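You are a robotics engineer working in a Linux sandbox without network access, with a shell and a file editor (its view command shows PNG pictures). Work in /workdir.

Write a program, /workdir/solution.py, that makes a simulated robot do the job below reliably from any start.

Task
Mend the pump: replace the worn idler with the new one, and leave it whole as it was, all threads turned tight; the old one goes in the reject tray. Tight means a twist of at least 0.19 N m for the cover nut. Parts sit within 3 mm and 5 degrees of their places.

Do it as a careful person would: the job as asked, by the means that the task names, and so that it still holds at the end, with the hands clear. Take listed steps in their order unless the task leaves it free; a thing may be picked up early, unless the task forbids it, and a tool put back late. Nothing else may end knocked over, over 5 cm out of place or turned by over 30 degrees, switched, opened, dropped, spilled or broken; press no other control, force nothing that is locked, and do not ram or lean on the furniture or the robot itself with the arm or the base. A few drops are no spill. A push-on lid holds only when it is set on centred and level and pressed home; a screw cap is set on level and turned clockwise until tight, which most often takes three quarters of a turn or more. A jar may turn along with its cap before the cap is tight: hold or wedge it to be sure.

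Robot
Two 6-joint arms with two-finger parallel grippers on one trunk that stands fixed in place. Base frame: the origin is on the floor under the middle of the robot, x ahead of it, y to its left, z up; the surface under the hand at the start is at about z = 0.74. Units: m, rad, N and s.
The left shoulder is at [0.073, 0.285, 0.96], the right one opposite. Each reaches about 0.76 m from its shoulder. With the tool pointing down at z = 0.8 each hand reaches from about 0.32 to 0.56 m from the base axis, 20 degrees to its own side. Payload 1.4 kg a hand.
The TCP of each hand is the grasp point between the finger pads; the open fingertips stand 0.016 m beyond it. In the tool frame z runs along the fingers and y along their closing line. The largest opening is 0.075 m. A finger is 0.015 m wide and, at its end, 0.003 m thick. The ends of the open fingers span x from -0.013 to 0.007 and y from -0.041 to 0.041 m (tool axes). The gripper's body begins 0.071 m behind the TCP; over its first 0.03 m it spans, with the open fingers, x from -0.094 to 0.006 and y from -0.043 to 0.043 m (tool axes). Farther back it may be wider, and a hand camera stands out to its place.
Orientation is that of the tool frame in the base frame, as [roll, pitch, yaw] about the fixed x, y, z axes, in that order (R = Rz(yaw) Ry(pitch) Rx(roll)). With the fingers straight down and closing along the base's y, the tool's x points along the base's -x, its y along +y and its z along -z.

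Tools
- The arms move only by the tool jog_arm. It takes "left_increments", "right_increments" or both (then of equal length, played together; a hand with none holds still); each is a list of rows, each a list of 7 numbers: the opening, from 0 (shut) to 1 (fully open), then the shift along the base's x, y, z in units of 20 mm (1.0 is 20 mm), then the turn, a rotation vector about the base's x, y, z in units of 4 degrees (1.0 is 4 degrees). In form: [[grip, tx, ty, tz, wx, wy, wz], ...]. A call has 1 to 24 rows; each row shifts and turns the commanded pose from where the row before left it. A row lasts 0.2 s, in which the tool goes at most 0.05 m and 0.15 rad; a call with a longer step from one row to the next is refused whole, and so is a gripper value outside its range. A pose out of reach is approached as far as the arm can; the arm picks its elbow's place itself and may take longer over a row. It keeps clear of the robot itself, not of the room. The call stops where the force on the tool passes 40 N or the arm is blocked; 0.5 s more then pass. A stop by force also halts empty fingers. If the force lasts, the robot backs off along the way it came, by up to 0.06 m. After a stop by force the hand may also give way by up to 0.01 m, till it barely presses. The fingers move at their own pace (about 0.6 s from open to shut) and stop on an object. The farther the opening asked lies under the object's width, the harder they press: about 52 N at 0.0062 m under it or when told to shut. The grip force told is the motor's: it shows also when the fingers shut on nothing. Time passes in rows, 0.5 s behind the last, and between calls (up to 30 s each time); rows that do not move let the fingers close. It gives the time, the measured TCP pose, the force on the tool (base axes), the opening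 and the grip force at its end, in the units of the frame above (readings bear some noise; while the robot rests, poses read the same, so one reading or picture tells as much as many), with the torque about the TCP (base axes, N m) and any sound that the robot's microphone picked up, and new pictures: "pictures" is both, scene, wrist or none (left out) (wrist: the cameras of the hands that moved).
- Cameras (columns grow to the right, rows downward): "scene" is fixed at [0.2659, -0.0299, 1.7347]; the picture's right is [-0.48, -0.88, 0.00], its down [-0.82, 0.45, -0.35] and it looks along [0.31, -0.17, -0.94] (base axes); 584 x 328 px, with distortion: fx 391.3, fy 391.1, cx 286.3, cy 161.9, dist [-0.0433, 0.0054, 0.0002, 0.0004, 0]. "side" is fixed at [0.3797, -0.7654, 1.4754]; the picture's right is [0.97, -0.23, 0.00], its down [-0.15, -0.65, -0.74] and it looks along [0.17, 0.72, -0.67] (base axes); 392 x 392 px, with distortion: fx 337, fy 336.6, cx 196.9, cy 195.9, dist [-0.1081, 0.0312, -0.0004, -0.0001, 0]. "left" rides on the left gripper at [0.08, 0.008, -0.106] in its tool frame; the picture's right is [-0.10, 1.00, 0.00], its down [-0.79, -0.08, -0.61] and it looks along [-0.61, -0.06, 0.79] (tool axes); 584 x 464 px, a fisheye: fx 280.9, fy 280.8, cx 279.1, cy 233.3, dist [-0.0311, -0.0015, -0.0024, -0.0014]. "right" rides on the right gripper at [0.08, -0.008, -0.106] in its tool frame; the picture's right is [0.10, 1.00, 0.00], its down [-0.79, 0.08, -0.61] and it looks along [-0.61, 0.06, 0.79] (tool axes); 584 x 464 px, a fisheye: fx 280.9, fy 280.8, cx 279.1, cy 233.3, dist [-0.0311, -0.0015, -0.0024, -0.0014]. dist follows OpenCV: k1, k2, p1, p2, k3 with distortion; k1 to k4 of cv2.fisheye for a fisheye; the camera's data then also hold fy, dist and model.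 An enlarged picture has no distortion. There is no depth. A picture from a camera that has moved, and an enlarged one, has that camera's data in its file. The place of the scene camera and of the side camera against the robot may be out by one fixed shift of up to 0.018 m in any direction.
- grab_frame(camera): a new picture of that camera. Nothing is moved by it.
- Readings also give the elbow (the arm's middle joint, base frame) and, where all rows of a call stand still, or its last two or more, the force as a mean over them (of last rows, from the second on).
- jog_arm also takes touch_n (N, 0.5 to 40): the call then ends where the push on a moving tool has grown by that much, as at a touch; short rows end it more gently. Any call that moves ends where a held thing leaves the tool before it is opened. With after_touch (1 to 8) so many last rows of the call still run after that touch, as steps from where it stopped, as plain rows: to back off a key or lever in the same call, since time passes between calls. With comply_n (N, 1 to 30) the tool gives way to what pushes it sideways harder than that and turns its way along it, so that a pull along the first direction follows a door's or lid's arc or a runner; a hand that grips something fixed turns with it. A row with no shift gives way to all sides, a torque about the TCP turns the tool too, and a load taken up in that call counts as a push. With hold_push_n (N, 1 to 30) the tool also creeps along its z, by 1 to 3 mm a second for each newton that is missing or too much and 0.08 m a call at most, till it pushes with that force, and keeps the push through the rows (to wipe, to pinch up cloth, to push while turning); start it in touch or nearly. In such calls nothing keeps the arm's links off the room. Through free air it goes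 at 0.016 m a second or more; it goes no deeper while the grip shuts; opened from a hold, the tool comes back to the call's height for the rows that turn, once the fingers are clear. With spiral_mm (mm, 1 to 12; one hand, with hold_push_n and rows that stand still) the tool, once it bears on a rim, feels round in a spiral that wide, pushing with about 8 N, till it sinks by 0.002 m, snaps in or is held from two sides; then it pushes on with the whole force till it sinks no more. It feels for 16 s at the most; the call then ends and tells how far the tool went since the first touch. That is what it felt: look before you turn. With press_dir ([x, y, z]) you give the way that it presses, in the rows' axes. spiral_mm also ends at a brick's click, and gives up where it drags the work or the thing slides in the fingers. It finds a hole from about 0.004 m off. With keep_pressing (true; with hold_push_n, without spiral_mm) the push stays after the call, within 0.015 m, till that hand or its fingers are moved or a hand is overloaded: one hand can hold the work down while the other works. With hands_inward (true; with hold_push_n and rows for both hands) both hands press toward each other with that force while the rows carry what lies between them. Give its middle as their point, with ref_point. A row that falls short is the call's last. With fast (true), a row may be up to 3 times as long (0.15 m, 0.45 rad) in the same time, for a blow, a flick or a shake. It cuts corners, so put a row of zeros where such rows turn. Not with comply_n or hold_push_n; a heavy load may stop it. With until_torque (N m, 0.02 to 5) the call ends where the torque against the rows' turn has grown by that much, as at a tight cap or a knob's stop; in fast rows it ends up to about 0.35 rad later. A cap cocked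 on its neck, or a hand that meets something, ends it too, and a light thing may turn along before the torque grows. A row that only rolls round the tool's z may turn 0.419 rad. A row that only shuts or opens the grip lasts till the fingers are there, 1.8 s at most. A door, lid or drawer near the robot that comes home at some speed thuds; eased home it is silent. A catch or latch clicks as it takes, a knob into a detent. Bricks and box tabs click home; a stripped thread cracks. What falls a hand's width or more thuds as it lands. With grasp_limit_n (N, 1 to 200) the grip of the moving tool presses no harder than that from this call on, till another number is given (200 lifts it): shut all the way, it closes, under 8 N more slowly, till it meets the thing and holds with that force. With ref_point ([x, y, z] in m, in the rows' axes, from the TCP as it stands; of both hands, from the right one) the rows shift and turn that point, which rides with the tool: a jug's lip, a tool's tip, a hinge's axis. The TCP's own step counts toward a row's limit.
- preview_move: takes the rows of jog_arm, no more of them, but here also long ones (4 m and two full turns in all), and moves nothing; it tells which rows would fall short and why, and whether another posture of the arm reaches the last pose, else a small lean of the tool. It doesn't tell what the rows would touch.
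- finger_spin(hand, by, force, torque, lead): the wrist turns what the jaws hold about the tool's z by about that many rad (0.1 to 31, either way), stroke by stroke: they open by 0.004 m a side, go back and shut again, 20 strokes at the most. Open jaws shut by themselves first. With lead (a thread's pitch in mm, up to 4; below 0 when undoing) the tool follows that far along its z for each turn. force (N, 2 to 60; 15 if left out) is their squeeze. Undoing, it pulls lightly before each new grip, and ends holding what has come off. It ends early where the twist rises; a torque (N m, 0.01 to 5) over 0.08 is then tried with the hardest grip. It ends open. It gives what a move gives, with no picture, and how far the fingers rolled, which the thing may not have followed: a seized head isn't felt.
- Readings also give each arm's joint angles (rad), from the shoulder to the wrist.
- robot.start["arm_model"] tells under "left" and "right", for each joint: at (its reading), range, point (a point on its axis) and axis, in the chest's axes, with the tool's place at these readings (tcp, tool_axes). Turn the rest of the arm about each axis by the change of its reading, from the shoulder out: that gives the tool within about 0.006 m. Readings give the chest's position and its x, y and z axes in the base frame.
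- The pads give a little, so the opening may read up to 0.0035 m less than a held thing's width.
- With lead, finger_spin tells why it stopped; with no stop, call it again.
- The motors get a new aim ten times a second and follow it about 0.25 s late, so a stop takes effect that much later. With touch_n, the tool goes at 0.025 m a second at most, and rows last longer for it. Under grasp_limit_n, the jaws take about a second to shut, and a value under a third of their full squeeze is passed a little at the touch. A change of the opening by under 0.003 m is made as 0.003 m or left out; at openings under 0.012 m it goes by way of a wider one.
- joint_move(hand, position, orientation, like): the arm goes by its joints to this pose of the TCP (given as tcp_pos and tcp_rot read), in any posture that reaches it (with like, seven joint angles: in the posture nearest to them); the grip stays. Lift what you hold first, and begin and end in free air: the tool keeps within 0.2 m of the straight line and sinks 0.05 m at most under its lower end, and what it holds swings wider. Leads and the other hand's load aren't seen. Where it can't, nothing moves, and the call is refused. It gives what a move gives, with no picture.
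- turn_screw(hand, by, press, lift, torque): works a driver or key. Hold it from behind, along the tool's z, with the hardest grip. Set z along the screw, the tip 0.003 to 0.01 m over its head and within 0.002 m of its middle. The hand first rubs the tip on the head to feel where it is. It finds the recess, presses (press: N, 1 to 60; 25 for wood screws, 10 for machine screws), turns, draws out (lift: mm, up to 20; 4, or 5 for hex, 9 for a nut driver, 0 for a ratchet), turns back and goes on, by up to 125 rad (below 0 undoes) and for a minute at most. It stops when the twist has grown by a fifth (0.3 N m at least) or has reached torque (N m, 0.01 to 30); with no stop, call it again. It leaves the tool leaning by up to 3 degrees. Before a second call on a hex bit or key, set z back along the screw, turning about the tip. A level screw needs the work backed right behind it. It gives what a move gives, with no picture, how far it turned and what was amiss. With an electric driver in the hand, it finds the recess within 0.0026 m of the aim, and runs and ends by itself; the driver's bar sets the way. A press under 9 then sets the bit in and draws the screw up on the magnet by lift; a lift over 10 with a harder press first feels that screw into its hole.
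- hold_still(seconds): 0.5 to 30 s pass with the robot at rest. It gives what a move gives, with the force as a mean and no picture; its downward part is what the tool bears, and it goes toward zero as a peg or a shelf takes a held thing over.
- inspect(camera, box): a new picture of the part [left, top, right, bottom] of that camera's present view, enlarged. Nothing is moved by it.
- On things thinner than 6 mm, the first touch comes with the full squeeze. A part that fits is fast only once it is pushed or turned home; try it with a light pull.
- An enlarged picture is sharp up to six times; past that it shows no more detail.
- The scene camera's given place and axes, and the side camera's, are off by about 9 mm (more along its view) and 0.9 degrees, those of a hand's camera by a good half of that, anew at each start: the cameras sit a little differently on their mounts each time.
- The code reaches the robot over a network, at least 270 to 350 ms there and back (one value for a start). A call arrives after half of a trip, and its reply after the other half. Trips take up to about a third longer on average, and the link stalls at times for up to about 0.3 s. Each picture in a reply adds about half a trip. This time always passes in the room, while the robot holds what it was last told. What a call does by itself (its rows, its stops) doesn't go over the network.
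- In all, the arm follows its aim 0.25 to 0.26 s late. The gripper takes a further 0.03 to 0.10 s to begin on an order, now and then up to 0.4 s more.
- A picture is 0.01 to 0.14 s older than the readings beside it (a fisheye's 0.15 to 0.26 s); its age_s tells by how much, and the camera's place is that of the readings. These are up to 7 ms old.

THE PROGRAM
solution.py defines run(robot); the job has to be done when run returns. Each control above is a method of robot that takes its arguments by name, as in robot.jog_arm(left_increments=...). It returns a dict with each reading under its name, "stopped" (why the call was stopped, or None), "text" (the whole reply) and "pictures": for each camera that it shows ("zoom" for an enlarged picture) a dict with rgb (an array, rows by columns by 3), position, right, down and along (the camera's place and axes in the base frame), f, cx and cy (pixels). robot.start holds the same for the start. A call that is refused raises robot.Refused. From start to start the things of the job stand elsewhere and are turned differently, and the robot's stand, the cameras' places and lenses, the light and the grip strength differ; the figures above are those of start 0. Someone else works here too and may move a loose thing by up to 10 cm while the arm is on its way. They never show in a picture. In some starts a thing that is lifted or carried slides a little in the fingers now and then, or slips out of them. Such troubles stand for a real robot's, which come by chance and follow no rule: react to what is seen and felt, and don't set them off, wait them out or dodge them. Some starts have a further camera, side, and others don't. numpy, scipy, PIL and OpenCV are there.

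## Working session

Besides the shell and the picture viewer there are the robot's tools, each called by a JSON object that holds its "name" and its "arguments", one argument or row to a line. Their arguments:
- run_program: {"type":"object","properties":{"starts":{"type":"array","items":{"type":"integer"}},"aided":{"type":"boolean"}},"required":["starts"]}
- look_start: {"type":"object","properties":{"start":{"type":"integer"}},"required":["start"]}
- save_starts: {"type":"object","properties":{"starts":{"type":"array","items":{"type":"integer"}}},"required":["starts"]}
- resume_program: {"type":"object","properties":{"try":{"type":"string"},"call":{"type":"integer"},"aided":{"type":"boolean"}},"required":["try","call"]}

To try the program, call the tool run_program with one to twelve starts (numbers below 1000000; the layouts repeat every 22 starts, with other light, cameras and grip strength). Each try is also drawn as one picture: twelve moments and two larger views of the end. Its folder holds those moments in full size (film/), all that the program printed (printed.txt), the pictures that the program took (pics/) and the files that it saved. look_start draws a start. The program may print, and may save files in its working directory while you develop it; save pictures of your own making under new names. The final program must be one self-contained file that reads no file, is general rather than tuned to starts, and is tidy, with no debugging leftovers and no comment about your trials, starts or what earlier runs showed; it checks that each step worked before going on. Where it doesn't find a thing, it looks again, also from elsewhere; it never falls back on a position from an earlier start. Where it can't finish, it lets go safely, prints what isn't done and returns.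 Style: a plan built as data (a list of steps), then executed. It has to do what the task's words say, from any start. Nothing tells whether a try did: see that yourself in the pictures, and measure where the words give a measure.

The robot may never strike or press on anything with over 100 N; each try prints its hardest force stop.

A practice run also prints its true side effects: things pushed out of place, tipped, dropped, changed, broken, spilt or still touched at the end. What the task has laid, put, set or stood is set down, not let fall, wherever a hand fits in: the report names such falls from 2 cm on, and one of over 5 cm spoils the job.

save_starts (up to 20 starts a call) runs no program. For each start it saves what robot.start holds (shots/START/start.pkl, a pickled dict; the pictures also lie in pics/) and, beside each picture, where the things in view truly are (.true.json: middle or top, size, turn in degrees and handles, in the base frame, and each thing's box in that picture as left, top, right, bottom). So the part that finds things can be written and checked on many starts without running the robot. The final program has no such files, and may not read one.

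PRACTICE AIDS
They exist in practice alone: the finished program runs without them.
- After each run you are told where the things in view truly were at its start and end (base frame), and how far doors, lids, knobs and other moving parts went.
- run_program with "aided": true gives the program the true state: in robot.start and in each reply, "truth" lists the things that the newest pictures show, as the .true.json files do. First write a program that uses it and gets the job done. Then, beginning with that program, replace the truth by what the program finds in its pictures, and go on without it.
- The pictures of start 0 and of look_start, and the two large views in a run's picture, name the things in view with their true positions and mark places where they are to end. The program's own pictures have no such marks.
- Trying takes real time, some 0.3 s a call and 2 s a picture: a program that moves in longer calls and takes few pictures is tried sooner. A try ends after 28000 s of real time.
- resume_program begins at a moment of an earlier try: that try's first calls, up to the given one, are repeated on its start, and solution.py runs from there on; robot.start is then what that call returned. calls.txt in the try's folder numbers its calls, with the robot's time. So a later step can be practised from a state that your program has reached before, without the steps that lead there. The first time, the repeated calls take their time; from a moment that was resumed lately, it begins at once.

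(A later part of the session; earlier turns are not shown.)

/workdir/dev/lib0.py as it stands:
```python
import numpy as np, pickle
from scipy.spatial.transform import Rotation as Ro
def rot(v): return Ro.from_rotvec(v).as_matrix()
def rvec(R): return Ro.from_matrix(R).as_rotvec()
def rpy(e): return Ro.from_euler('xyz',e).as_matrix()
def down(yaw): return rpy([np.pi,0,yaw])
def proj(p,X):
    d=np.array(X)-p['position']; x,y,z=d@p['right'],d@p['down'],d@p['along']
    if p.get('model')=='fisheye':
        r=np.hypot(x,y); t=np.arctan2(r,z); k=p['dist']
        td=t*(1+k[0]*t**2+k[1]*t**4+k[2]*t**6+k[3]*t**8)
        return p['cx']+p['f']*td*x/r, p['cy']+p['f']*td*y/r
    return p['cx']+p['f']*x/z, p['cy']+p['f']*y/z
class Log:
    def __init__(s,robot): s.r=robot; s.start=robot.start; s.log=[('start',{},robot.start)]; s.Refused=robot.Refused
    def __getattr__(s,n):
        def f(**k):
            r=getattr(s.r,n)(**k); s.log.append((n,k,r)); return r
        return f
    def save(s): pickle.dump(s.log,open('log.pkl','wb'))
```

{"name": "run_program", "arguments": {
  "starts": [0],
  "aided": true
}}

```text
start 0: the program ran to its end; ended at 119 s after 91 calls; force stops 0; side effects: none; picture: runs/004_start0/film.png
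truly, at the start (base frame, m): idler middle [0.614, -0.168, 0.76], turned -140.0 degrees; pump cover middle [0.47, -0.2, 0.792], turned -90.0 degrees; pump pulley middle [0.47, -0.182, 0.83], turned -90.0 degrees; cover nut middle [0.47, -0.142, 0.806], turned -90.0 degrees; cover nut middle [0.47, -0.258, 0.806], turned -90.0 degrees; worn idler middle [0.471, -0.219, 0.784], turned 75.0 degrees; pump scrap top [0.495, 0.07, 0.744], turned -87.0 degrees; reject tray middle [0.495, 0.07, 0.754], turned -87.0 degrees; safety goggles middle [0.625, -0.46, 0.777], turned -102.0 degrees
truly, at the end (base frame, m): driving gear middle [0.47, -0.182, 0.801], turned -90.0 degrees; idler middle [0.614, -0.168, 0.76], turned -140.0 degrees; pump cover middle [0.47, -0.2, 0.792], turned -90.0 degrees; pump pulley middle [0.47, -0.182, 0.83], turned -90.0 degrees; cover nut middle [0.47, -0.142, 0.806], turned -90.0 degrees; cover nut middle [0.47, -0.258, 0.806], turned -90.0 degrees; worn idler middle [0.471, -0.219, 0.784], turned 75.0 degrees; pump scrap top [0.495, 0.07, 0.744], turned -87.0 degrees; safety goggles middle [0.625, -0.46, 0.777], turned -102.0 degrees; reject tray middle [0.495, 0.07, 0.754], turned -87.0 degrees; rubber mallet middle [0.655, 0.13, 0.769], turned -86.0 degrees; leaflet middle [0.851, -0.255, 0.873], turned -86.0 degrees
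882] [-0.2  1.3 -0.7] [0.17 0.21 0.45] [0.339, 0.682, 0.0, 1.3, 1.162, 1.566, -1.239] [1.6, -0.3, 0.4] None False
[ 0.47  -0.2    0.879] [-0.5  0.6  0.6] [0.17 0.32 0.28] [0.339, 0.682, 0.0, 1.306, 1.155, 1.566, -1.239] [1.1, 0.6, 0.2] None False
[ 0.47  -0.2    0.876] [-0.8  1.1  0.6] [0.23 0.21 0.39] [0.339, 0.682, 0.0, 1.318, 1.143, 1.566, -1.239] [0.9, -0.6, 0.4] None False
[ 0.47  -0.2    0.873] [-0.3  1.1  1.5] [0.29 0.09 0.39] [0.339, 0.684, 0.0, 1.323, 1.133, 1.566, -1.239] [-0.6, -0.6, 1.3] None False
[ 0.47 -0.2   0.87] [-0.5  1.1  1.4] [0.23 0.21 0.39] [0.339, 0.688, 0.0, 1.332, 1.124, 1.566, -1.239] [-0.5, -0.5, 0.4] None False
[ 0.47  -0.2    0.867] [-0.2  1.5  2. ] [0.29 0.09 0.39] [0.339, 0.691, 0.0, 1.337, 1.114, 1.566, -1.239] [-0.5, 0.5, 0.6] None False
[ 0.47  -0.2    0.864] [0.1 1.7 1.8] [0.29 0.09 0.39] [0.339, 0.695, 0.0, 1.342, 1.105, 1.566, -1.239] [-0.4, -1.5, 0.0] None False
[ 0.47  -0.2    0.861] [0.1 1.6 2.1] [0.29 0.09 0.39] [0.34, 0.696, 0.0, 1.349, 1.094, 1.566, -1.237] [-0.1, -0.3, 1.0] None False
[ 0.47  -0.2    0.864] [ 0.   1.2 -0.4] [0.29 0.09 0.28] [0.339, 0.696, 0.0, 1.349, 1.096, 1.566, -1.239] [-3.2, -0.4, -0.3] None False
[ 0.47  -0.2    0.867] [ 0.   1.2 -2.1] [0.29 0.09 0.39] [0.339, 0.695, 0.0, 1.346, 1.101, 1.566, -1.239] [-1.0, -1.1, -0.6] None False
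[ 0.47 -0.2   0.87] [ 0.4  0.9 -2.2] [0.23 0.09 0.27] [0.339, 0.695, 0.0, 1.333, 1.114, 1.566, -1.239] [-0.9, -1.2, -1.6] None False
[ 0.47 -0.2   0.87] [ 0.4  0.4 -2. ] [0.29 0.21 0.22] [0.337, 0.695, 0.0, 1.333, 1.115, 1.566, -1.239] [1.1, -0.5, -1.6] None False
[ 0.47 -0.2   0.87] [ 0.4  0.5 -2. ] [0.29 0.21 0.22] [0.337, 0.695, 0.0, 1.333, 1.115, 1.566, -1.239] [-0.7, 0.7, -1.4] None False
[ 0.47 -0.2   0.87] [ 0.2  1.2 -2.3] [0.23 0.09 0.22] [0.339, 0.695, 0.0, 1.335, 1.114, 1.566, -1.236] [3.9, 1.1, -0.1] None False
[ 0.47 -0.2   0.87] [ 0.2  1.2 -2.3] [0.23 0.09 0.22] [0.339, 0.695, 0.0, 1.335, 1.114, 1.566, -1.236] [3.4, 1.2, -0.6] None False
[ 0.47 -0.2   0.87] [ 0.8  0.  -1.7] [0.29 0.09 0.1 ] [0.335, 0.695, 0.0, 1.332, 1.115, 1.566, -1.237] [-1.5, -0.2, -1.2] None False
[ 0.47 -0.2   0.87] [ 0.8  0.  -1.7] [0.29 0.09 0.1 ] [0.335, 0.695, 0.0, 1.332, 1.115, 1.566, -1.237] [-1.7, 0.3, -1.6] None False
[ 0.47 -0.2   0.87] [-1.   1.2 -1.8] [0.17 0.21 0.28] [0.339, 0.689, 0.0, 1.34, 1.114, 1.566, -1.237] [2.8, 1.5, 0.5] None False
[ 0.47 -0.2   0.87] [-1.   1.2 -1.8] [0.17 0.21 0.28] [0.339, 0.689, 0.0, 1.34, 1.114, 1.566, -1.237] [3.3, 0.8, -0.2] None False
```

```bash
cd /workdir; head -44 runs/004_start0/printed.txt; ls -la runs/004_start0/; cat > dev/mosaic.py <<'E'
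import sys,pickle,numpy as np,cv2
def mosaic(ims,fn,cols=3,size=None,labels=None):
    if size: ims=[cv2.resize(i,None,fx=size/max(i.shape[:2]),fy=size/max(i.shape[:2]),interpolation=cv2.INTER_AREA) for i in ims]
    h=max(i.shape[0] for i in ims); w=max(i.shape[1] for i in ims)
    rows=(len(ims)+cols-1)//cols
    W=np.zeros((rows*h,cols*w,3),np.uint8)
    for k,i in enumerate(ims):
        y,x=k//cols*h,k%cols*w
        W[y:y+i.shape[0],x:x+i.shape[1]]=i
        if labels is not None: cv2.putText(W,str(labels[k]),(x+4,y+16),0,0.5,(0,255,255),1)
    cv2.imwrite(fn,W[...,::-1])
E
python3 -c "
import sys; sys.path.insert(0,'dev')
from mosaic import *
L=pickle.load(open('runs/004_start0/log.pkl','rb'))
Z=[(i,r['pictures']['zoom']['rgb']) for i,(n,k,r) in enumerate(L) if n=='inspect']
Z=Z[:9]+Z[-3:]
mosaic([z[1] for z in Z],'dev/m1.png',4,440,[z[0] for z in Z])
"
```

```text
/workdir/runs/004_start0 ['.link', 'solution.py', 'printed.txt', 'pics'] True
[ 0.41 -0.2   0.93] [-1.1 -0.9 -0.2] [0.38 0.12 0.32] [0.244, 0.531, 0.0, 1.349, 1.262, 1.564, 0.239] [-2.6, -1.6, 0.1] None False
[ 0.45 -0.2   0.88] [-1.4  0.4  1.2] [ 0.32  0.4  -0.61] [0.225, 0.726, 0.0, 1.229, 1.19, 1.564, 0.236] [-3.7, -0.6, -0.4] None False
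[ 0.47 -0.18  0.88] [-0.4  1.4 -0.3] [ 0.43 -0.1   0.73] [0.201, 0.747, 0.0, 1.197, 1.194, 1.564, 0.974] [1.2, 0.9, 0.7] None False
[ 0.47 -0.2   0.88] [-2.   0.9 -1.7] [0.19 0.54 0.78] [0.136, 0.632, 0.0, 1.398, 1.121, 1.566, 1.518] [3.0, -0.3, 1.0] None False
[ 0.47 -0.16  0.9 ] [0.1 2.5 1. ] [ 0.34 -0.26  0.5 ] [0.23, 0.642, 0.0, 1.29, 1.204, 1.566, 1.618] [-3.6, -0.5, 0.4] None False
[ 0.47 -0.22  0.88] [-0.9  0.3  1.5] [ 0.2  -0.23 -0.78] [0.173, 0.792, 0.0, 1.112, 1.234, 1.567, 0.187] [-3.7, 0.3, -0.3] None False
[ 0.47 -0.23  0.88] [-1.4  0.2 -2.3] [ 0.09  0.72 -0.81] [0.23, 0.761, 0.0, 1.183, 1.208, 1.566, -0.628] [3.1, 0.6, 0.2] None False
[ 0.47 -0.25  0.89] [-1.9  0.6 -1.6] [ 0.12  0.66 -0.7 ] [0.227, 0.625, 0.0, 1.368, 1.161, 1.567, -1.332] [4.2, 1.6, -0.5] None False
[ 0.47 -0.2   0.87] [-0.9  0.4  0.2] [0.17 0.38 0.5 ] [0.339, 0.689, 0.0, 1.333, 1.124, 1.566, -1.241] [-1.9, -0.5, 0.5] None False
[ 0.473 -0.2    0.87 ] [1.2 1.3 0. ] [ 0.29 -0.09  0.39] [0.337, 0.702, 0.0, 1.312, 1.124, 1.566, -1.241] [-3.4, -2.0, 0.2] None False
[ 0.476 -0.2    0.87 ] [ 1.   2.  -0.2] [ 0.4  -0.2   0.27] [0.335, 0.714, 0.0, 1.295, 1.127, 1.566, -1.241] [-3.5, -0.8, -0.7] None False
[ 0.479 -0.2    0.87 ] [1.2 2.6 0.6] [ 0.4  -0.32  0.27] [0.333, 0.726, 0.0, 1.271, 1.14, 1.566, -1.241] [-3.6, -0.3, -0.7] None False
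[ 0.482 -0.2    0.87 ] [1.  2.6 0.3] [ 0.4  -0.21  0.22] [0.332, 0.738, 0.0, 1.25, 1.148, 1.566, -1.243] [-4.2, -0.4, -1.1] None False
[ 0.485 -0.2    0.87 ] [0.8 2.4 0.8] [ 0.4  -0.26  0.1 ] [0.33, 0.75, 0.0, 1.225, 1.159, 1.566, -1.243] [-3.5, -1.4, 0.0] None False
[ 0.482 -0.2    0.87 ] [-1.   1.  -2.2] [0.11 0.61 0.1 ] [0.33, 0.747, 0.0, 1.246, 1.157, 1.566, -1.243] [3.9, 1.6, -0.3] None False
[ 0.479 -0.2    0.87 ] [-1.2  1.  -2.9] [-0.    0.72  0.22] [0.332, 0.737, 0.0, 1.267, 1.15, 1.566, -1.241] [3.3, 1.4, -1.0] None False
[ 0.476 -0.2    0.87 ] [-0.8  0.9 -2.8] [0.11 0.61 0.33] [0.335, 0.723, 0.0, 1.29, 1.138, 1.566, -1.241] [4.1, 0.9, -0.2] None False
[ 0.473 -0.2    0.87 ] [-0.5  1.  -3.2] [0.11 0.61 0.39] [0.337, 0.712, 0.0, 1.307, 1.131, 1.566, -1.241] [3.3, 2.2, 0.2] None False
[ 0.47 -0.2   0.87] [-1.3  1.2 -3.4] [0.11 0.66 0.39] [0.34, 0.7, 0.0, 1.332, 1.122, 1.566, -1.239] [3.8, 1.2, -0.4] None False
[ 0.467 -0.2    0.87 ] [-0.8  0.8 -3.4] [0.11 0.61 0.39] [0.34, 0.688, 0.0, 1.349, 1.114, 1.566, -1.237] [3.5, 1.7, -0.4] None False
[ 0.464 -0.2    0.87 ] [-0.3  0.7 -3.2] [0.11 0.61 0.39] [0.342, 0.677, 0.0, 1.367, 1.107, 1.566, -1.236] [2.5, 0.4, 0.1] None False
[ 0.461 -0.2    0.87 ] [-0.5  1.  -2.9] [0.11 0.61 0.39] [0.346, 0.665, 0.0, 1.388, 1.1, 1.566, -1.232] [3.6, 0.8, -0.6] None False
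[ 0.464 -0.2    0.87 ] [-0.2  0.6 -0.8] [0.23 0.09 0.27] [0.342, 0.667, 0.0, 1.375, 1.1, 1.566, -1.234] [-2.7, 0.0, -1.0] None False
[ 0.467 -0.2    0.87 ] [0.2 2.  0.1] [ 0.4  -0.2   0.27] [0.342, 0.674, 0.0, 1.358, 1.103, 1.566, -1.234] [-3.9, -1.1, -0.6] None False
[ 0.47 -0.2   0.87] [0.6 1.8 0.1] [ 0.4  -0.32  0.22] [0.34, 0.688, 0.0, 1.337, 1.11, 1.566, -1.234] [-3.3, -2.4, 0.1] None False
[ 0.47  -0.197  0.87 ] [ 0.7  1.2 -0.2] [ 0.4  -0.2   0.39] [0.346, 0.693, 0.0, 1.33, 1.114, 1.566, -1.232] [-3.2, -0.8, 0.2] None False
[ 0.47  -0.194  0.87 ] [ 0.8  1.1 -0.4] [ 0.4 -0.2  0.5] [0.351, 0.695, 0.0, 1.325, 1.115, 1.566, -1.227] [-3.0, -1.8, -0.5] None False
[ 0.47  -0.191  0.87 ] [ 0.2  0.8 -0.4] [ 0.4 -0.2  0.5] [0.358, 0.698, 0.0, 1.321, 1.117, 1.566, -1.222] [-3.5, -2.1, -0.5] None False
[ 0.47  -0.188  0.87 ] [0.6 1.  0.1] [ 0.4 -0.2  0.5] [0.363, 0.703, 0.0, 1.309, 1.122, 1.566, -1.216] [-2.7, -1.7, -0.8] None False
[ 0.47  -0.185  0.87 ] [ 0.2  0.6 -0.2] [ 0.4 -0.2  0.5] [0.37, 0.707, 0.0, 1.306, 1.124, 1.566, -1.21] [-2.4, -1.6, 0.2] None False
[ 0.47  -0.188  0.87 ] [1.  2.5 0.4] [ 0.4  -0.2   0.27] [0.367, 0.707, 0.0, 1.302, 1.126, 1.566, -1.21] [0.1, 0.1, 0.5] None False
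[ 0.47  -0.191  0.87 ] [-0.7  1.7 -1.3] [ 0.17  0.21 -0.01] [0.36, 0.705, 0.0, 1.312, 1.126, 1.566, -1.211] [1.3, 1.2, -0.9] None False
[ 0.47  -0.194  0.87 ] [-2.4  1.6 -2.5] [ 0.12  0.61 -0.3 ] [0.354, 0.703, 0.0, 1.323, 1.124, 1.566, -1.211] [3.4, 1.9, 0.5] None False
[ 0.47  -0.197  0.87 ] [-3.   1.3 -2.8] [ 0.    0.72 -0.53] [0.347, 0.7, 0.0, 1.33, 1.124, 1.566, -1.215] [3.2, 1.2, -0.2] None False
[ 0.47 -0.2   0.87] [-2.3  1.1 -1.9] [ 0.12  0.61 -0.53] [0.34, 0.696, 0.0, 1.332, 1.124, 1.566, -1.222] [1.1, 0.5, -0.5] None False
[ 0.47  -0.203  0.87 ] [-2.7  1.3 -2. ] [ 0.12  0.61 -0.53] [0.333, 0.691, 0.0, 1.34, 1.121, 1.566, -1.227] [3.0, 0.9, -0.1] None False
[ 0.47  -0.206  0.87 ] [-3.1  1.9 -1.8] [ 0.    0.72 -0.53] [0.33, 0.686, 0.0, 1.349, 1.119, 1.566, -1.232] [2.4, 1.9, -0.7] None False
[ 0.47  -0.209  0.87 ] [-3.3  1.3 -2. ] [ 0.    0.72 -0.53] [0.321, 0.681, 0.0, 1.358, 1.114, 1.566, -1.241] [4.3, 1.4, 0.0] None False
[ 0.47  -0.206  0.87 ] [-3.4  0.8 -2. ] [ 0.12  0.61 -0.18] [0.326, 0.682, 0.0, 1.356, 1.114, 1.566, -1.239] [-1.0, 0.1, -1.6] None False
[ 0.47  -0.203  0.87 ] [-1.4  1.1 -0.3] [0.17 0.21 0.1 ] [0.333, 0.682, 0.0, 1.346, 1.114, 1.566, -1.239] [-2.3, -0.7, -0.7] None False
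[ 0.47 -0.2   0.87] [-0.7  0.5  0.7] [ 0.29 -0.09  0.33] [0.339, 0.684, 0.0, 1.34, 1.115, 1.566, -1.239] [-2.2, -1.7, -0.2] None False
[ 0.47  -0.2    0.873] [-0.5  0.6 -0.5] [ 0.29 -0.09  0.33] [0.337, 0.682, 0.0, 1.333, 1.121, 1.566, -1.239] [-1.3, -1.6, -1.2] None False
[ 0.47  -0.2    0.876] [ 0.1  1.3 -0.6] [ 0.29 -0.09  0.39] [0.339, 0.682, 0.0, 1.323, 1.133, 1.566, -1.239] [-1.7, -0.9, -0.8] None False
total 49160
drwxr-xr-x 4 agent agent     4096 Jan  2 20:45 .
drwxr-xr-x 4 agent agent     4096 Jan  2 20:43 ..
-rw-r--r-- 1 agent agent     1640 Jan  1  1970 calls.txt
drwxr-xr-x 2 agent agent     4096 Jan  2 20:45 film
-rw-r--r-- 1 agent agent  1403719 Jan  1  1970 film.png
-rw-r--r-- 1 agent agent 48897247 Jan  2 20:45 log.pkl
drwxr-xr-x 2 agent agent     4096 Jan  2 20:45 pics
-rw-r--r-- 1 agent agent     8773 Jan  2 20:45 printed.txt
-rw-r--r-- 1 agent agent     1814 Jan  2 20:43 solution.py
```

View /workdir/dev/m1.png

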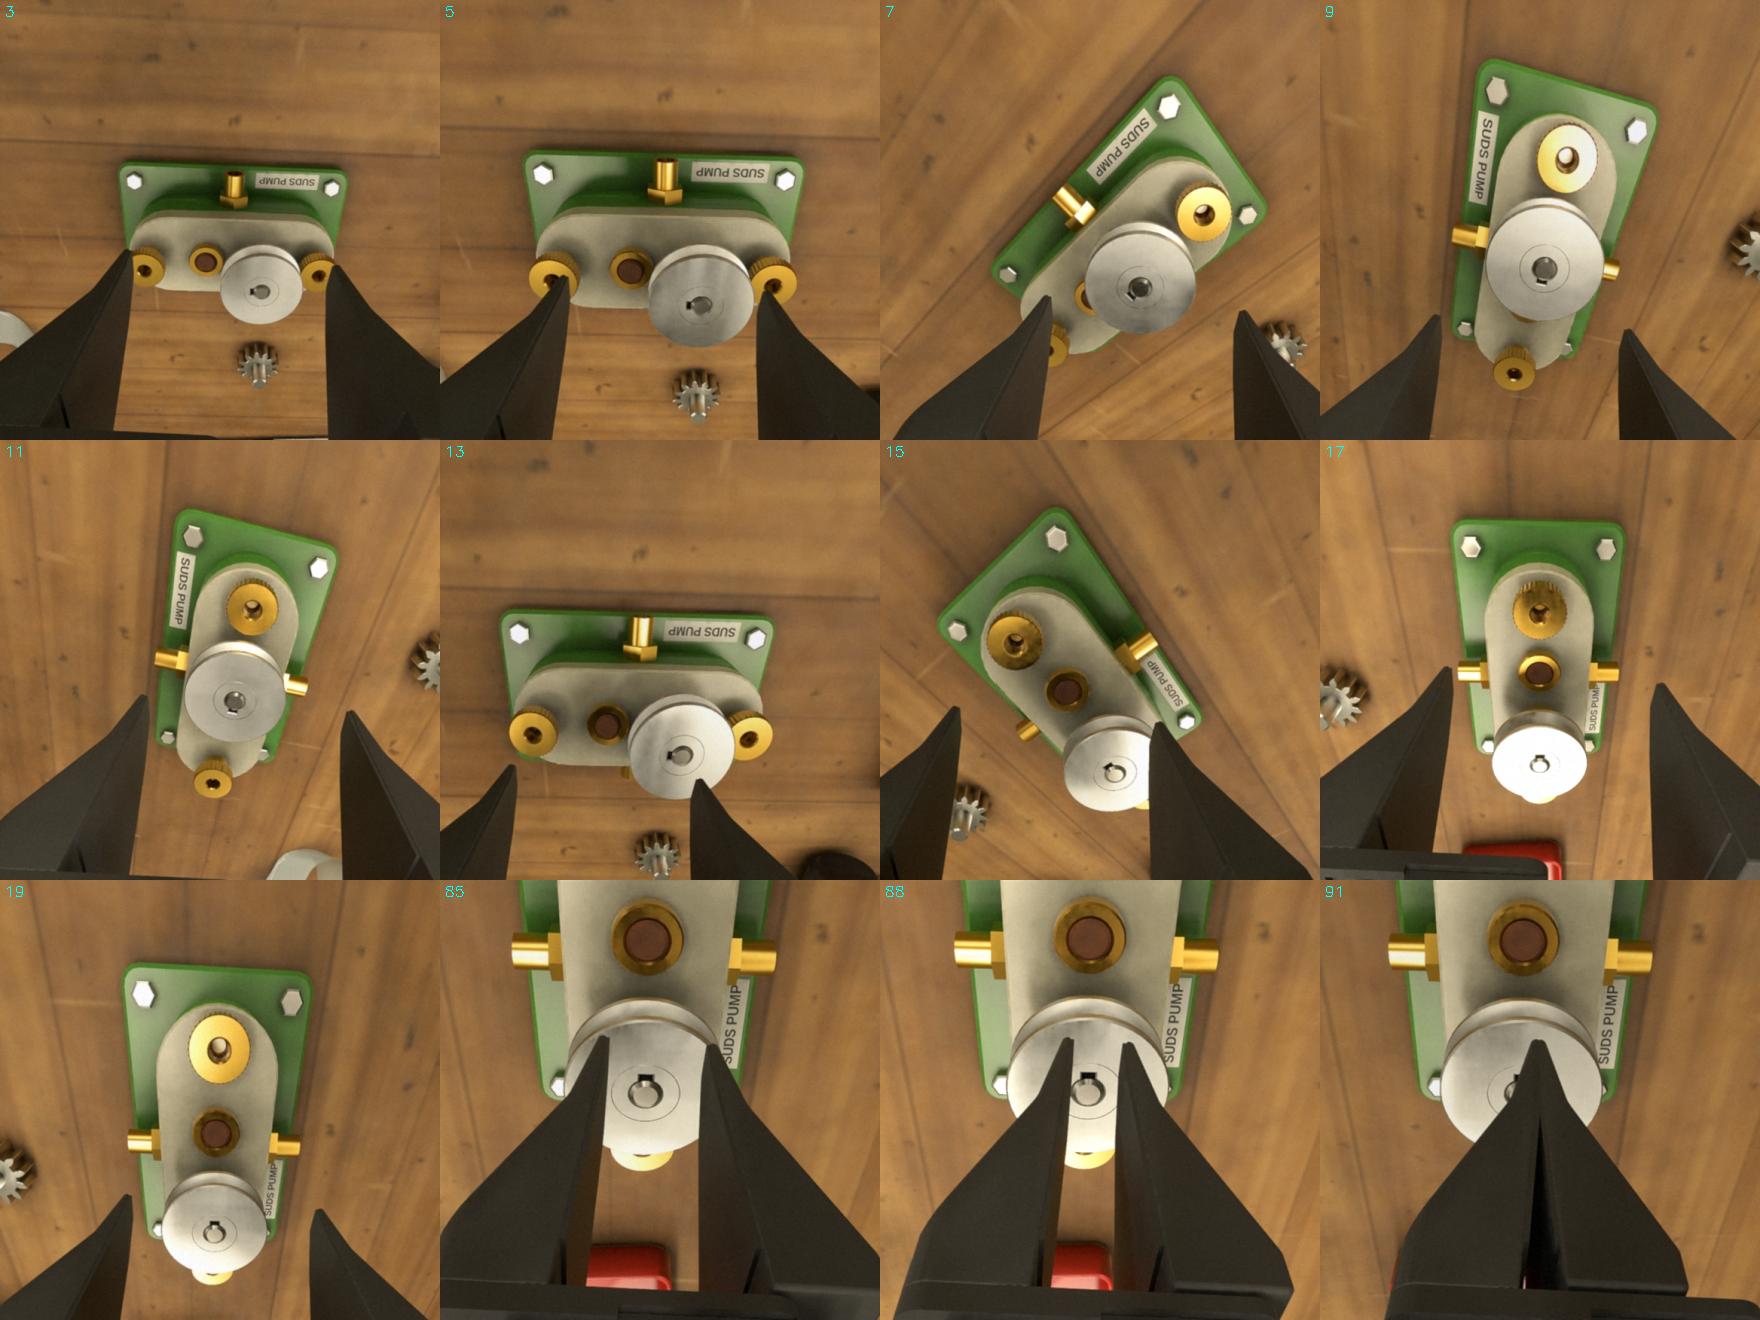

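```bash
cd /workdir; cat > dev/fit0.py <<'E'
import numpy as np, cv2, pickle
from lib0 import *
# pump frame: x from driving gear to idler, z up from the table. units m
def rrect(cx,cy,hx,hy,r,z,n=None,step=0.0015):
    """points, tangents"""
    a,b=hx-r,hy-r
    n=n or 64
    P=[];T=[]
    na,nb,nr=n
    for q,(sx,sy) in enumerate([(1,1),(-1,1),(-1,-1),(1,-1)]):
        t=(q+(np.arange(nr)+.5)/nr)*np.pi/2
        P.append(np.c_[sx*a+r*np.cos(t),sy*b+r*np.sin(t)]);T.append(np.c_[-np.sin(t),np.cos(t)])
        if q%2==0 and na:
            s=((np.arange(na)+.5)/na*2-1)*a; P.append(np.c_[s,np.full(na,sy*hy)]);T.append(np.tile([-sy,0],(na,1)))
        if q%2==1 and nb:
            s=((np.arange(nb)+.5)/nb*2-1)*b; P.append(np.c_[np.full(nb,sx*hx),s]);T.append(np.tile([0,sx],(nb,1)))
    P=np.vstack(P)+[cx,cy];T=np.vstack(T)
    return np.c_[P,np.full(len(P),z)],np.c_[T,np.zeros(len(P))]
def circ(cx,cy,r,z,n=12): return rrect(cx,cy,r,r,r,z,(0,0,n))
def hidden(P,eye,solids):
    d=eye-P; d/=np.linalg.norm(d,axis=1)[:,None]
    ts=np.r_[0.6,1.2,2,3,4.5,np.arange(6,110,2.5)]*1e-3
    Q=P[:,None]+d[:,None]*ts[:,None]
    h=np.zeros(len(P),bool)
    for cx,cy,hx,hy,r,z0,z1 in solids:
        m=(Q[...,2]>z0+2e-4)&(Q[...,2]<z1-2e-4)
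        dx=np.maximum(abs(Q[...,0]-cx)-hx+r,0);dy=np.maximum(abs(Q[...,1]-cy)-hy+r,0)
        h|=(m&(np.hypot(dx,dy)<r-2e-4)).any(1)
    return h
def camT(p):
    T=np.eye(4);T[:3,:3]=np.c_[p['right'],p['down'],p['along']];T[:3,3]=p['position']
    U,_,V=np.linalg.svd(T[:3,:3]);T[:3,:3]=U@V
    return T
def pose(R,t):
    T=np.eye(4);T[:3,:3]=R;T[:3,3]=t;return T
inv=np.linalg.inv
def ap(T,P): return P@T[:3,:3].T+T[:3,3]
def pix(p,Pc): return Pc[:,:2]/Pc[:,2:]*p['f']+[p['cx'],p['cy']]
def normals(p,C,P,T):
    u=pix(p,ap(C,P));t=pix(p,ap(C,P+T*1e-4))-u;t/=np.linalg.norm(t,axis=1)[:,None]
    return u,np.c_[t[:,1],-t[:,0]]
def prep(rgb,s):
    return cv2.GaussianBlur(np.sqrt(rgb.astype(np.float32)+10)*16,(0,0),s)
def fingermask(rgb):
    g=cv2.GaussianBlur(rgb,(0,0),1.5).astype(int)
    m=((g.max(2)<75)&(g.max(2)-g.min(2)<24)).astype(np.uint8)
    m=cv2.morphologyEx(m,cv2.MORPH_OPEN,np.ones((7,7)))
    n,l,st,_=cv2.connectedComponentsWithStats(m)
    m=np.isin(l,[i for i in range(1,n) if st[i,4]>1500]).astype(np.uint8)
    return cv2.dilate(m,np.ones((15,15)))>0
def search(img,u,n,R,sig):
    s=np.arange(-R,R+.01,.5,dtype=np.float32)
    X=(u[:,None]+n[:,None]*s[:,None]).astype(np.float32)
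    pr=cv2.remap(img,X[...,0],X[...,1],cv2.INTER_CUBIC,borderMode=cv2.BORDER_REPLICATE)
    g=np.linalg.norm(pr[:,2:]-pr[:,:-2],axis=2);s=s[1:-1]
    pk=(g[:,1:-1]>=g[:,2:])&(g[:,1:-1]>g[:,:-2])
    sc=np.where(pk,np.sqrt(g[:,1:-1])*np.exp(-.5*(s[1:-1]/sig)**2),0)
    k=sc.argmax(1)+1;i=np.arange(len(u))
    a,b,c=g[i,k-1],g[i,k],g[i,k+1]
    off=s[k]+.25*(a-c)/np.minimum(a-2*b+c,-1e-6)
    return off,np.where(sc.max(1)>0,b,0)
def visible(p,C,P,solids,mask):
    u=pix(p,ap(C,P));h,w=mask.shape
    ok=(u[:,0]>3)&(u[:,0]<w-4)&(u[:,1]>3)&(u[:,1]<h-4)
    ok[ok]=~mask[u[ok,1].astype(int),u[ok,0].astype(int)]
    ok[ok]=~hidden(P[ok],inv(C)[:3,3],solids)
    return ok
def coarse(p,C,P,T,solids,mask,R=90):
    img=prep(p['rgb'],2.5);gx=cv2.Sobel(img,-1,1,0)/8;gy=cv2.Sobel(img,-1,0,1)/8
    best=(-1,)
    ok=~hidden(P,inv(C)[:3,3],solids);P,T=P[ok],T[ok]
    k=3;gx=gx[::k,::k];gy=gy[::k,::k];mag=np.sqrt((gx**2+gy**2).sum(2))+3
    F=[np.pad(np.linalg.norm(gx*np.cos(a)+gy*np.sin(a),axis=2)**2/mag**2-np.linalg.norm(-gx*np.sin(a)+gy*np.cos(a),axis=2)**2/mag**2,200) for a in np.arange(12)*np.pi/12]
    r=R//k
    for roll in np.radians([-6,-3,0,3,6]):
      for sc in (.95,.975,1,1.025,1.05):
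        C2=C@pose(rot([0,0,roll]),[0,0,0]);C2[:3,3]*=sc
        u,n=normals(p,C2,P,T);b=np.round(np.arctan2(n[:,1],n[:,0])/np.pi*12).astype(int)%12
        S=np.zeros((2*r+1,2*r+1),np.float32)
        for (x,y),bb in zip(np.round(u/k).astype(int)+200,b):
            if r<=x<F[0].shape[1]-r-1 and r<=y<F[0].shape[0]-r-1: S+=F[bb][y-r:y+r+1,x-r:x+r+1]
        if S.max()>best[0]: best=(S.max(),C2,(np.array(np.unravel_index(S.argmax(),S.shape))[::-1]-r)*k)
    _,C2,d=best
    c=ap(C2,P.mean(0)[None])[0];u=pix(p,c[None])[0]+d
    b=np.r_[(u-[p['cx'],p['cy']])/p['f'],1];a=c/np.linalg.norm(c);b/=np.linalg.norm(b)
    return pose(rot(np.cross(a,b)),[0,0,0])@C2
def step(C,x): return C@pose(rot(x[:3]),x[3:])
def fit(p,C,P,T,solids,mask,sched=((2,8),(2,6),(1.5,4),(1.5,3),(1,2),(1,1.5),(1,1.5))):
    for s,sig in sched:
        img=prep(p['rgb'],s);ok=visible(p,C,P,solids,mask)
        for _ in range(3):
            u,n=normals(p,C,P[ok],T[ok]);off,g=search(img,u,n,int(2.5*sig+2),sig)
            J=np.stack([((pix(p,ap(step(C,e*1e-5),P[ok]))-u)*n).sum(1)/1e-5 for e in np.eye(6)],1)
            w0=g/(g+8);x=np.zeros(6)
            for _ in range(4):
                w=w0/(1+((off-J@x)/(.4*sig))**2)
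                x=np.linalg.solve(J.T@(J*w[:,None]),J.T@(w*off))
            C=step(C,x)
    return C,ok,off,g
def draw(p,C,P,ok,k=2):
    im=cv2.resize(p['rgb'],None,fx=k,fy=k,interpolation=cv2.INTER_CUBIC)
    for x,y in (pix(p,ap(C,P[ok]))+.5)*k-.5: cv2.circle(im,(int(x*16),int(y*16)),16,(255,0,255),-1,cv2.LINE_AA,4)
    return im
def rectify(p,C,z,x0,x1,y0,y1,res):
    X,Y=np.meshgrid(np.arange(x0,x1,res),np.arange(y1,y0,-res))
    u=pix(p,ap(C,np.c_[X.ravel(),Y.ravel(),np.full(X.size,z)])).reshape(*X.shape,2).astype(np.float32)
    return cv2.remap(p['rgb'],u[...,0],u[...,1],cv2.INTER_CUBIC)
E
cat > dev/t1.py <<'E'
from fit0 import *
from mosaic import *
L=pickle.load(open('../runs/004_start0/log.pkl','rb'))
W=pose(rot([0,0,-np.pi/2]),[.47,-.2,.74])
m=1e-3
E=[rrect(0,0,72*m,29*m,28*m,56*m,(40,0,20)),circ(58*m,0,13*m,77*m),circ(-58*m,0,13*m,77*m),circ(-18*m,0,26*m,98*m,20),circ(18*m,0,11*m,63*m)]
P=np.vstack([e[0] for e in E]);T=np.vstack([e[1] for e in E])
S=np.array([(0,0,72,29,28,8,56),(58,0,13,13,13,66,77),(-58,0,13,13,13,66,77),(-18,0,26,26,26,82,98)])*m
ims=[]
for i in (5,9,13,17):
    p=L[i][2]['pictures']['zoom'];mask=fingermask(p['rgb'])
    C0=inv(camT(p))@W
    C=coarse(p,C0,P,T,S,mask)
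    C,ok,off,g=fit(p,C,P,T,S,mask)
    print(i,np.round(np.degrees(rvec((W@inv(C))[:3,:3]@camT(p)[:3,:3].T)),2),np.round(1000*((W@inv(C))[:3,3]-p['position']),1))
    ims.append(draw(p,C,P,ok))
mosaic(ims,'m1.png',2,850)
E
cd dev; time python3 t1.py
```

```text
5 [-0.17  1.93 -3.41] [ 1.5  5.9 17.9]
9 [-0.69  0.18 -3.22] [ 6.   4.6 12.9]
13 [ 0.66  0.   -3.18] [-5.1  3.2 15.1]
17 [-0.36  0.8  -3.5 ] [-8.  -4.9 13.5]
real	0m1.436s
user	0m1.303s
sys	0m0.214s
```

View /workdir/dev/m1.png

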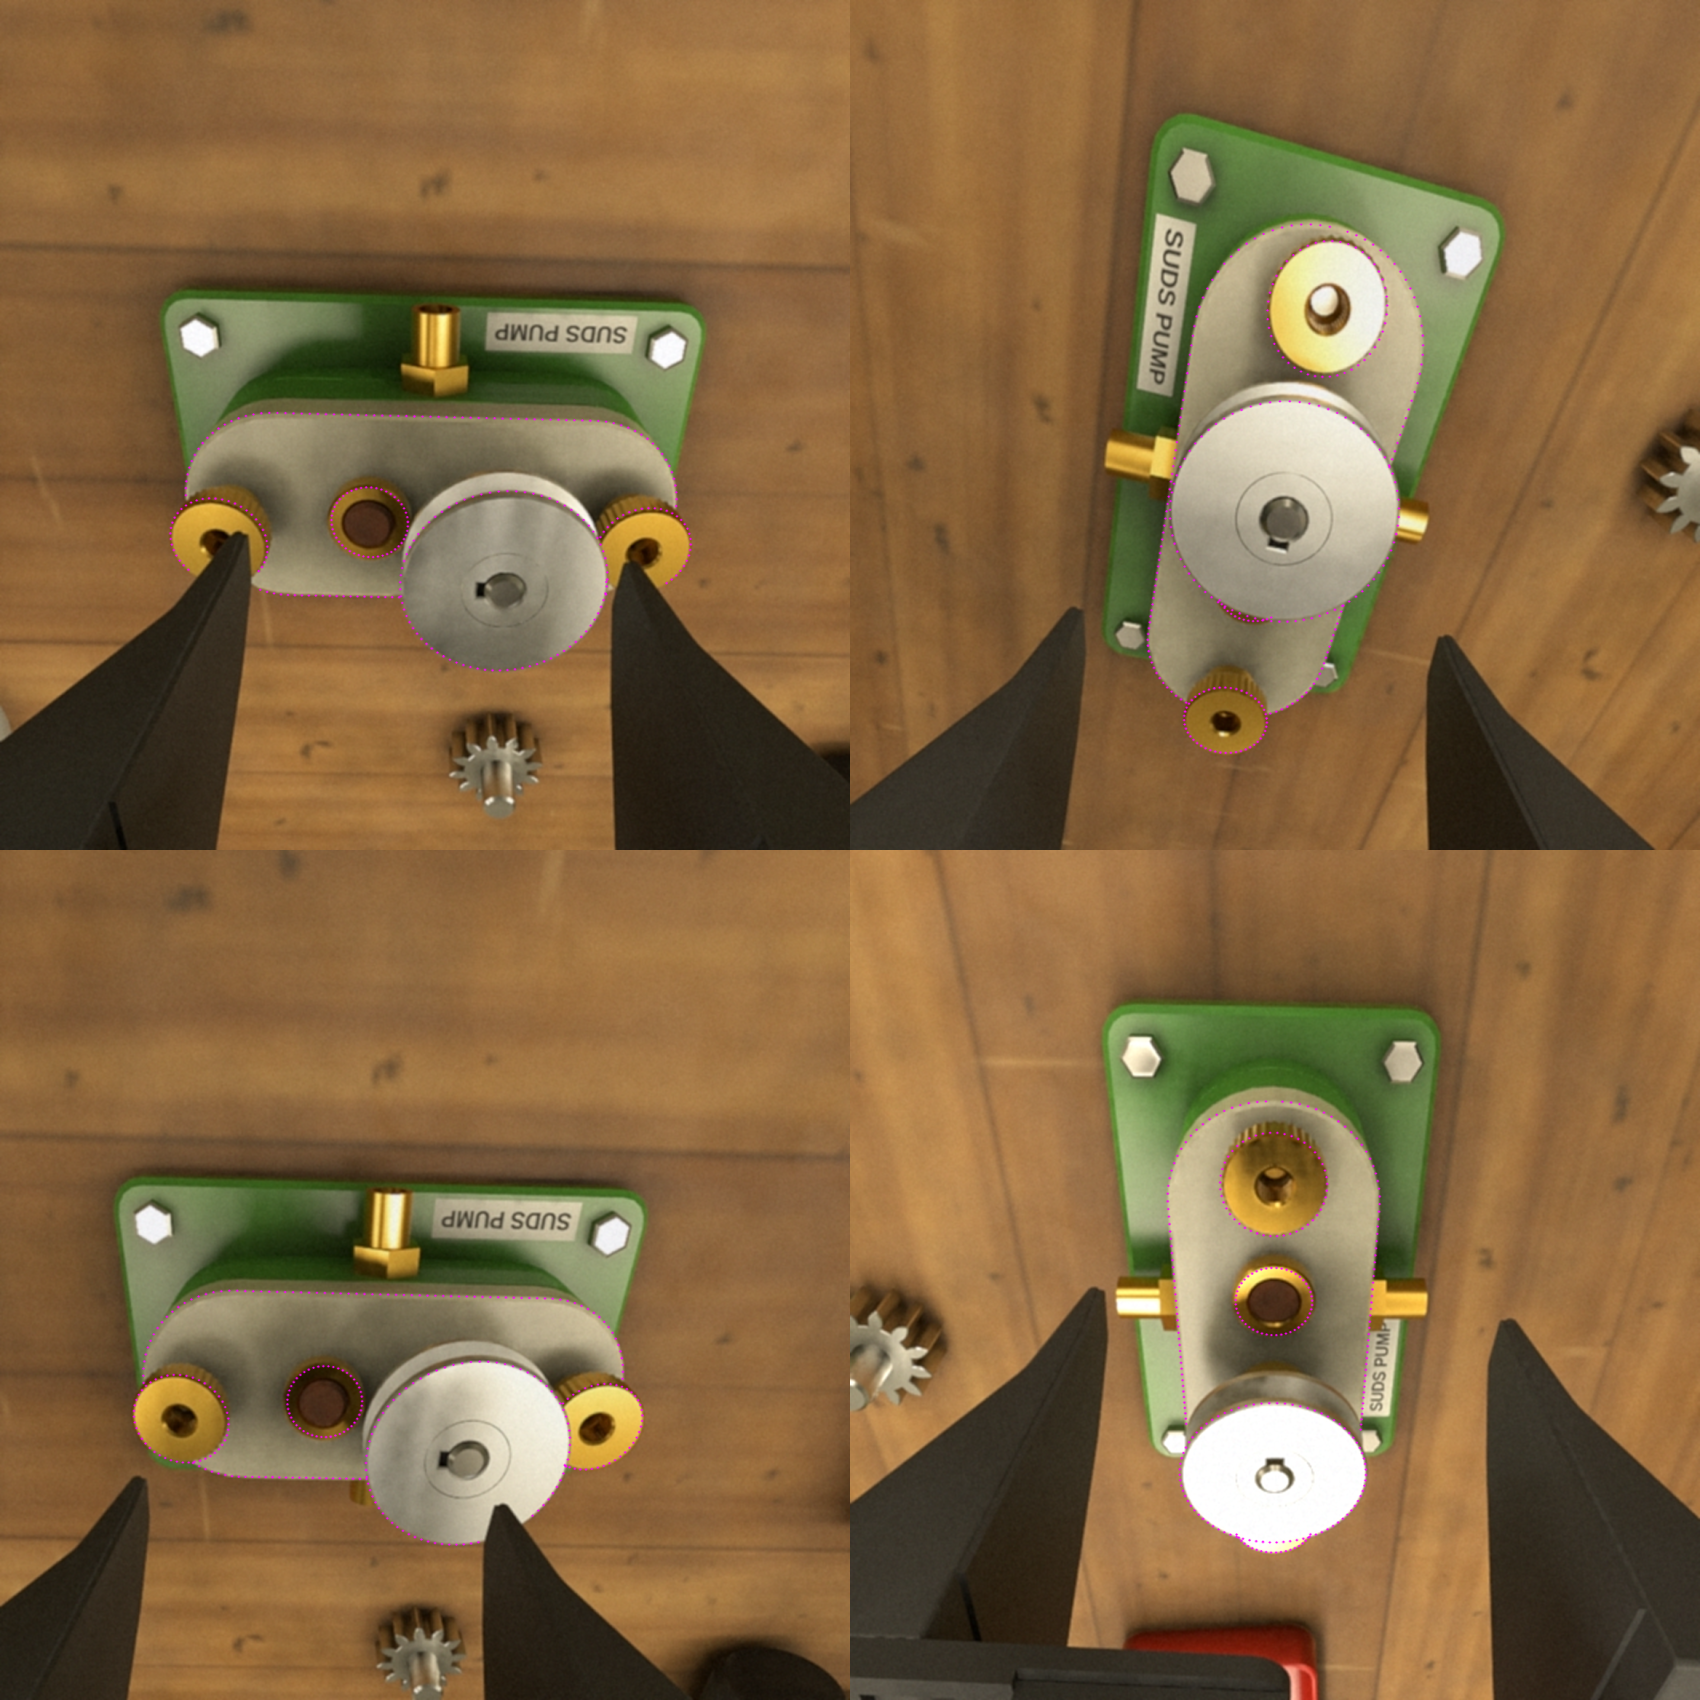

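```bash
cd /workdir/dev; cat >> t1.py <<'E'
ims=[]
for i in (9,13,17,5):
    p=L[i][2]['pictures']['zoom'];mask=fingermask(p['rgb'])
    C=fit(p,coarse(p,inv(camT(p))@W,P,T,S,mask),P,T,S,mask)[0]
    im=rectify(p,C,8*m,-.1,.1,-.06,.06,.00025)
    for x in range(0,800,40): cv2.line(im,(x,0),(x,8 if x!=400 else 480),(0,255,255))
    for y in range(0,480,40): cv2.line(im,(0,y),(8 if y!=240 else 800,y),(0,255,255))
    ims.append(im)
mosaic(ims,'m1.png',2)
E
python3 t1.py >/dev/null
```

```text
(no output)
```

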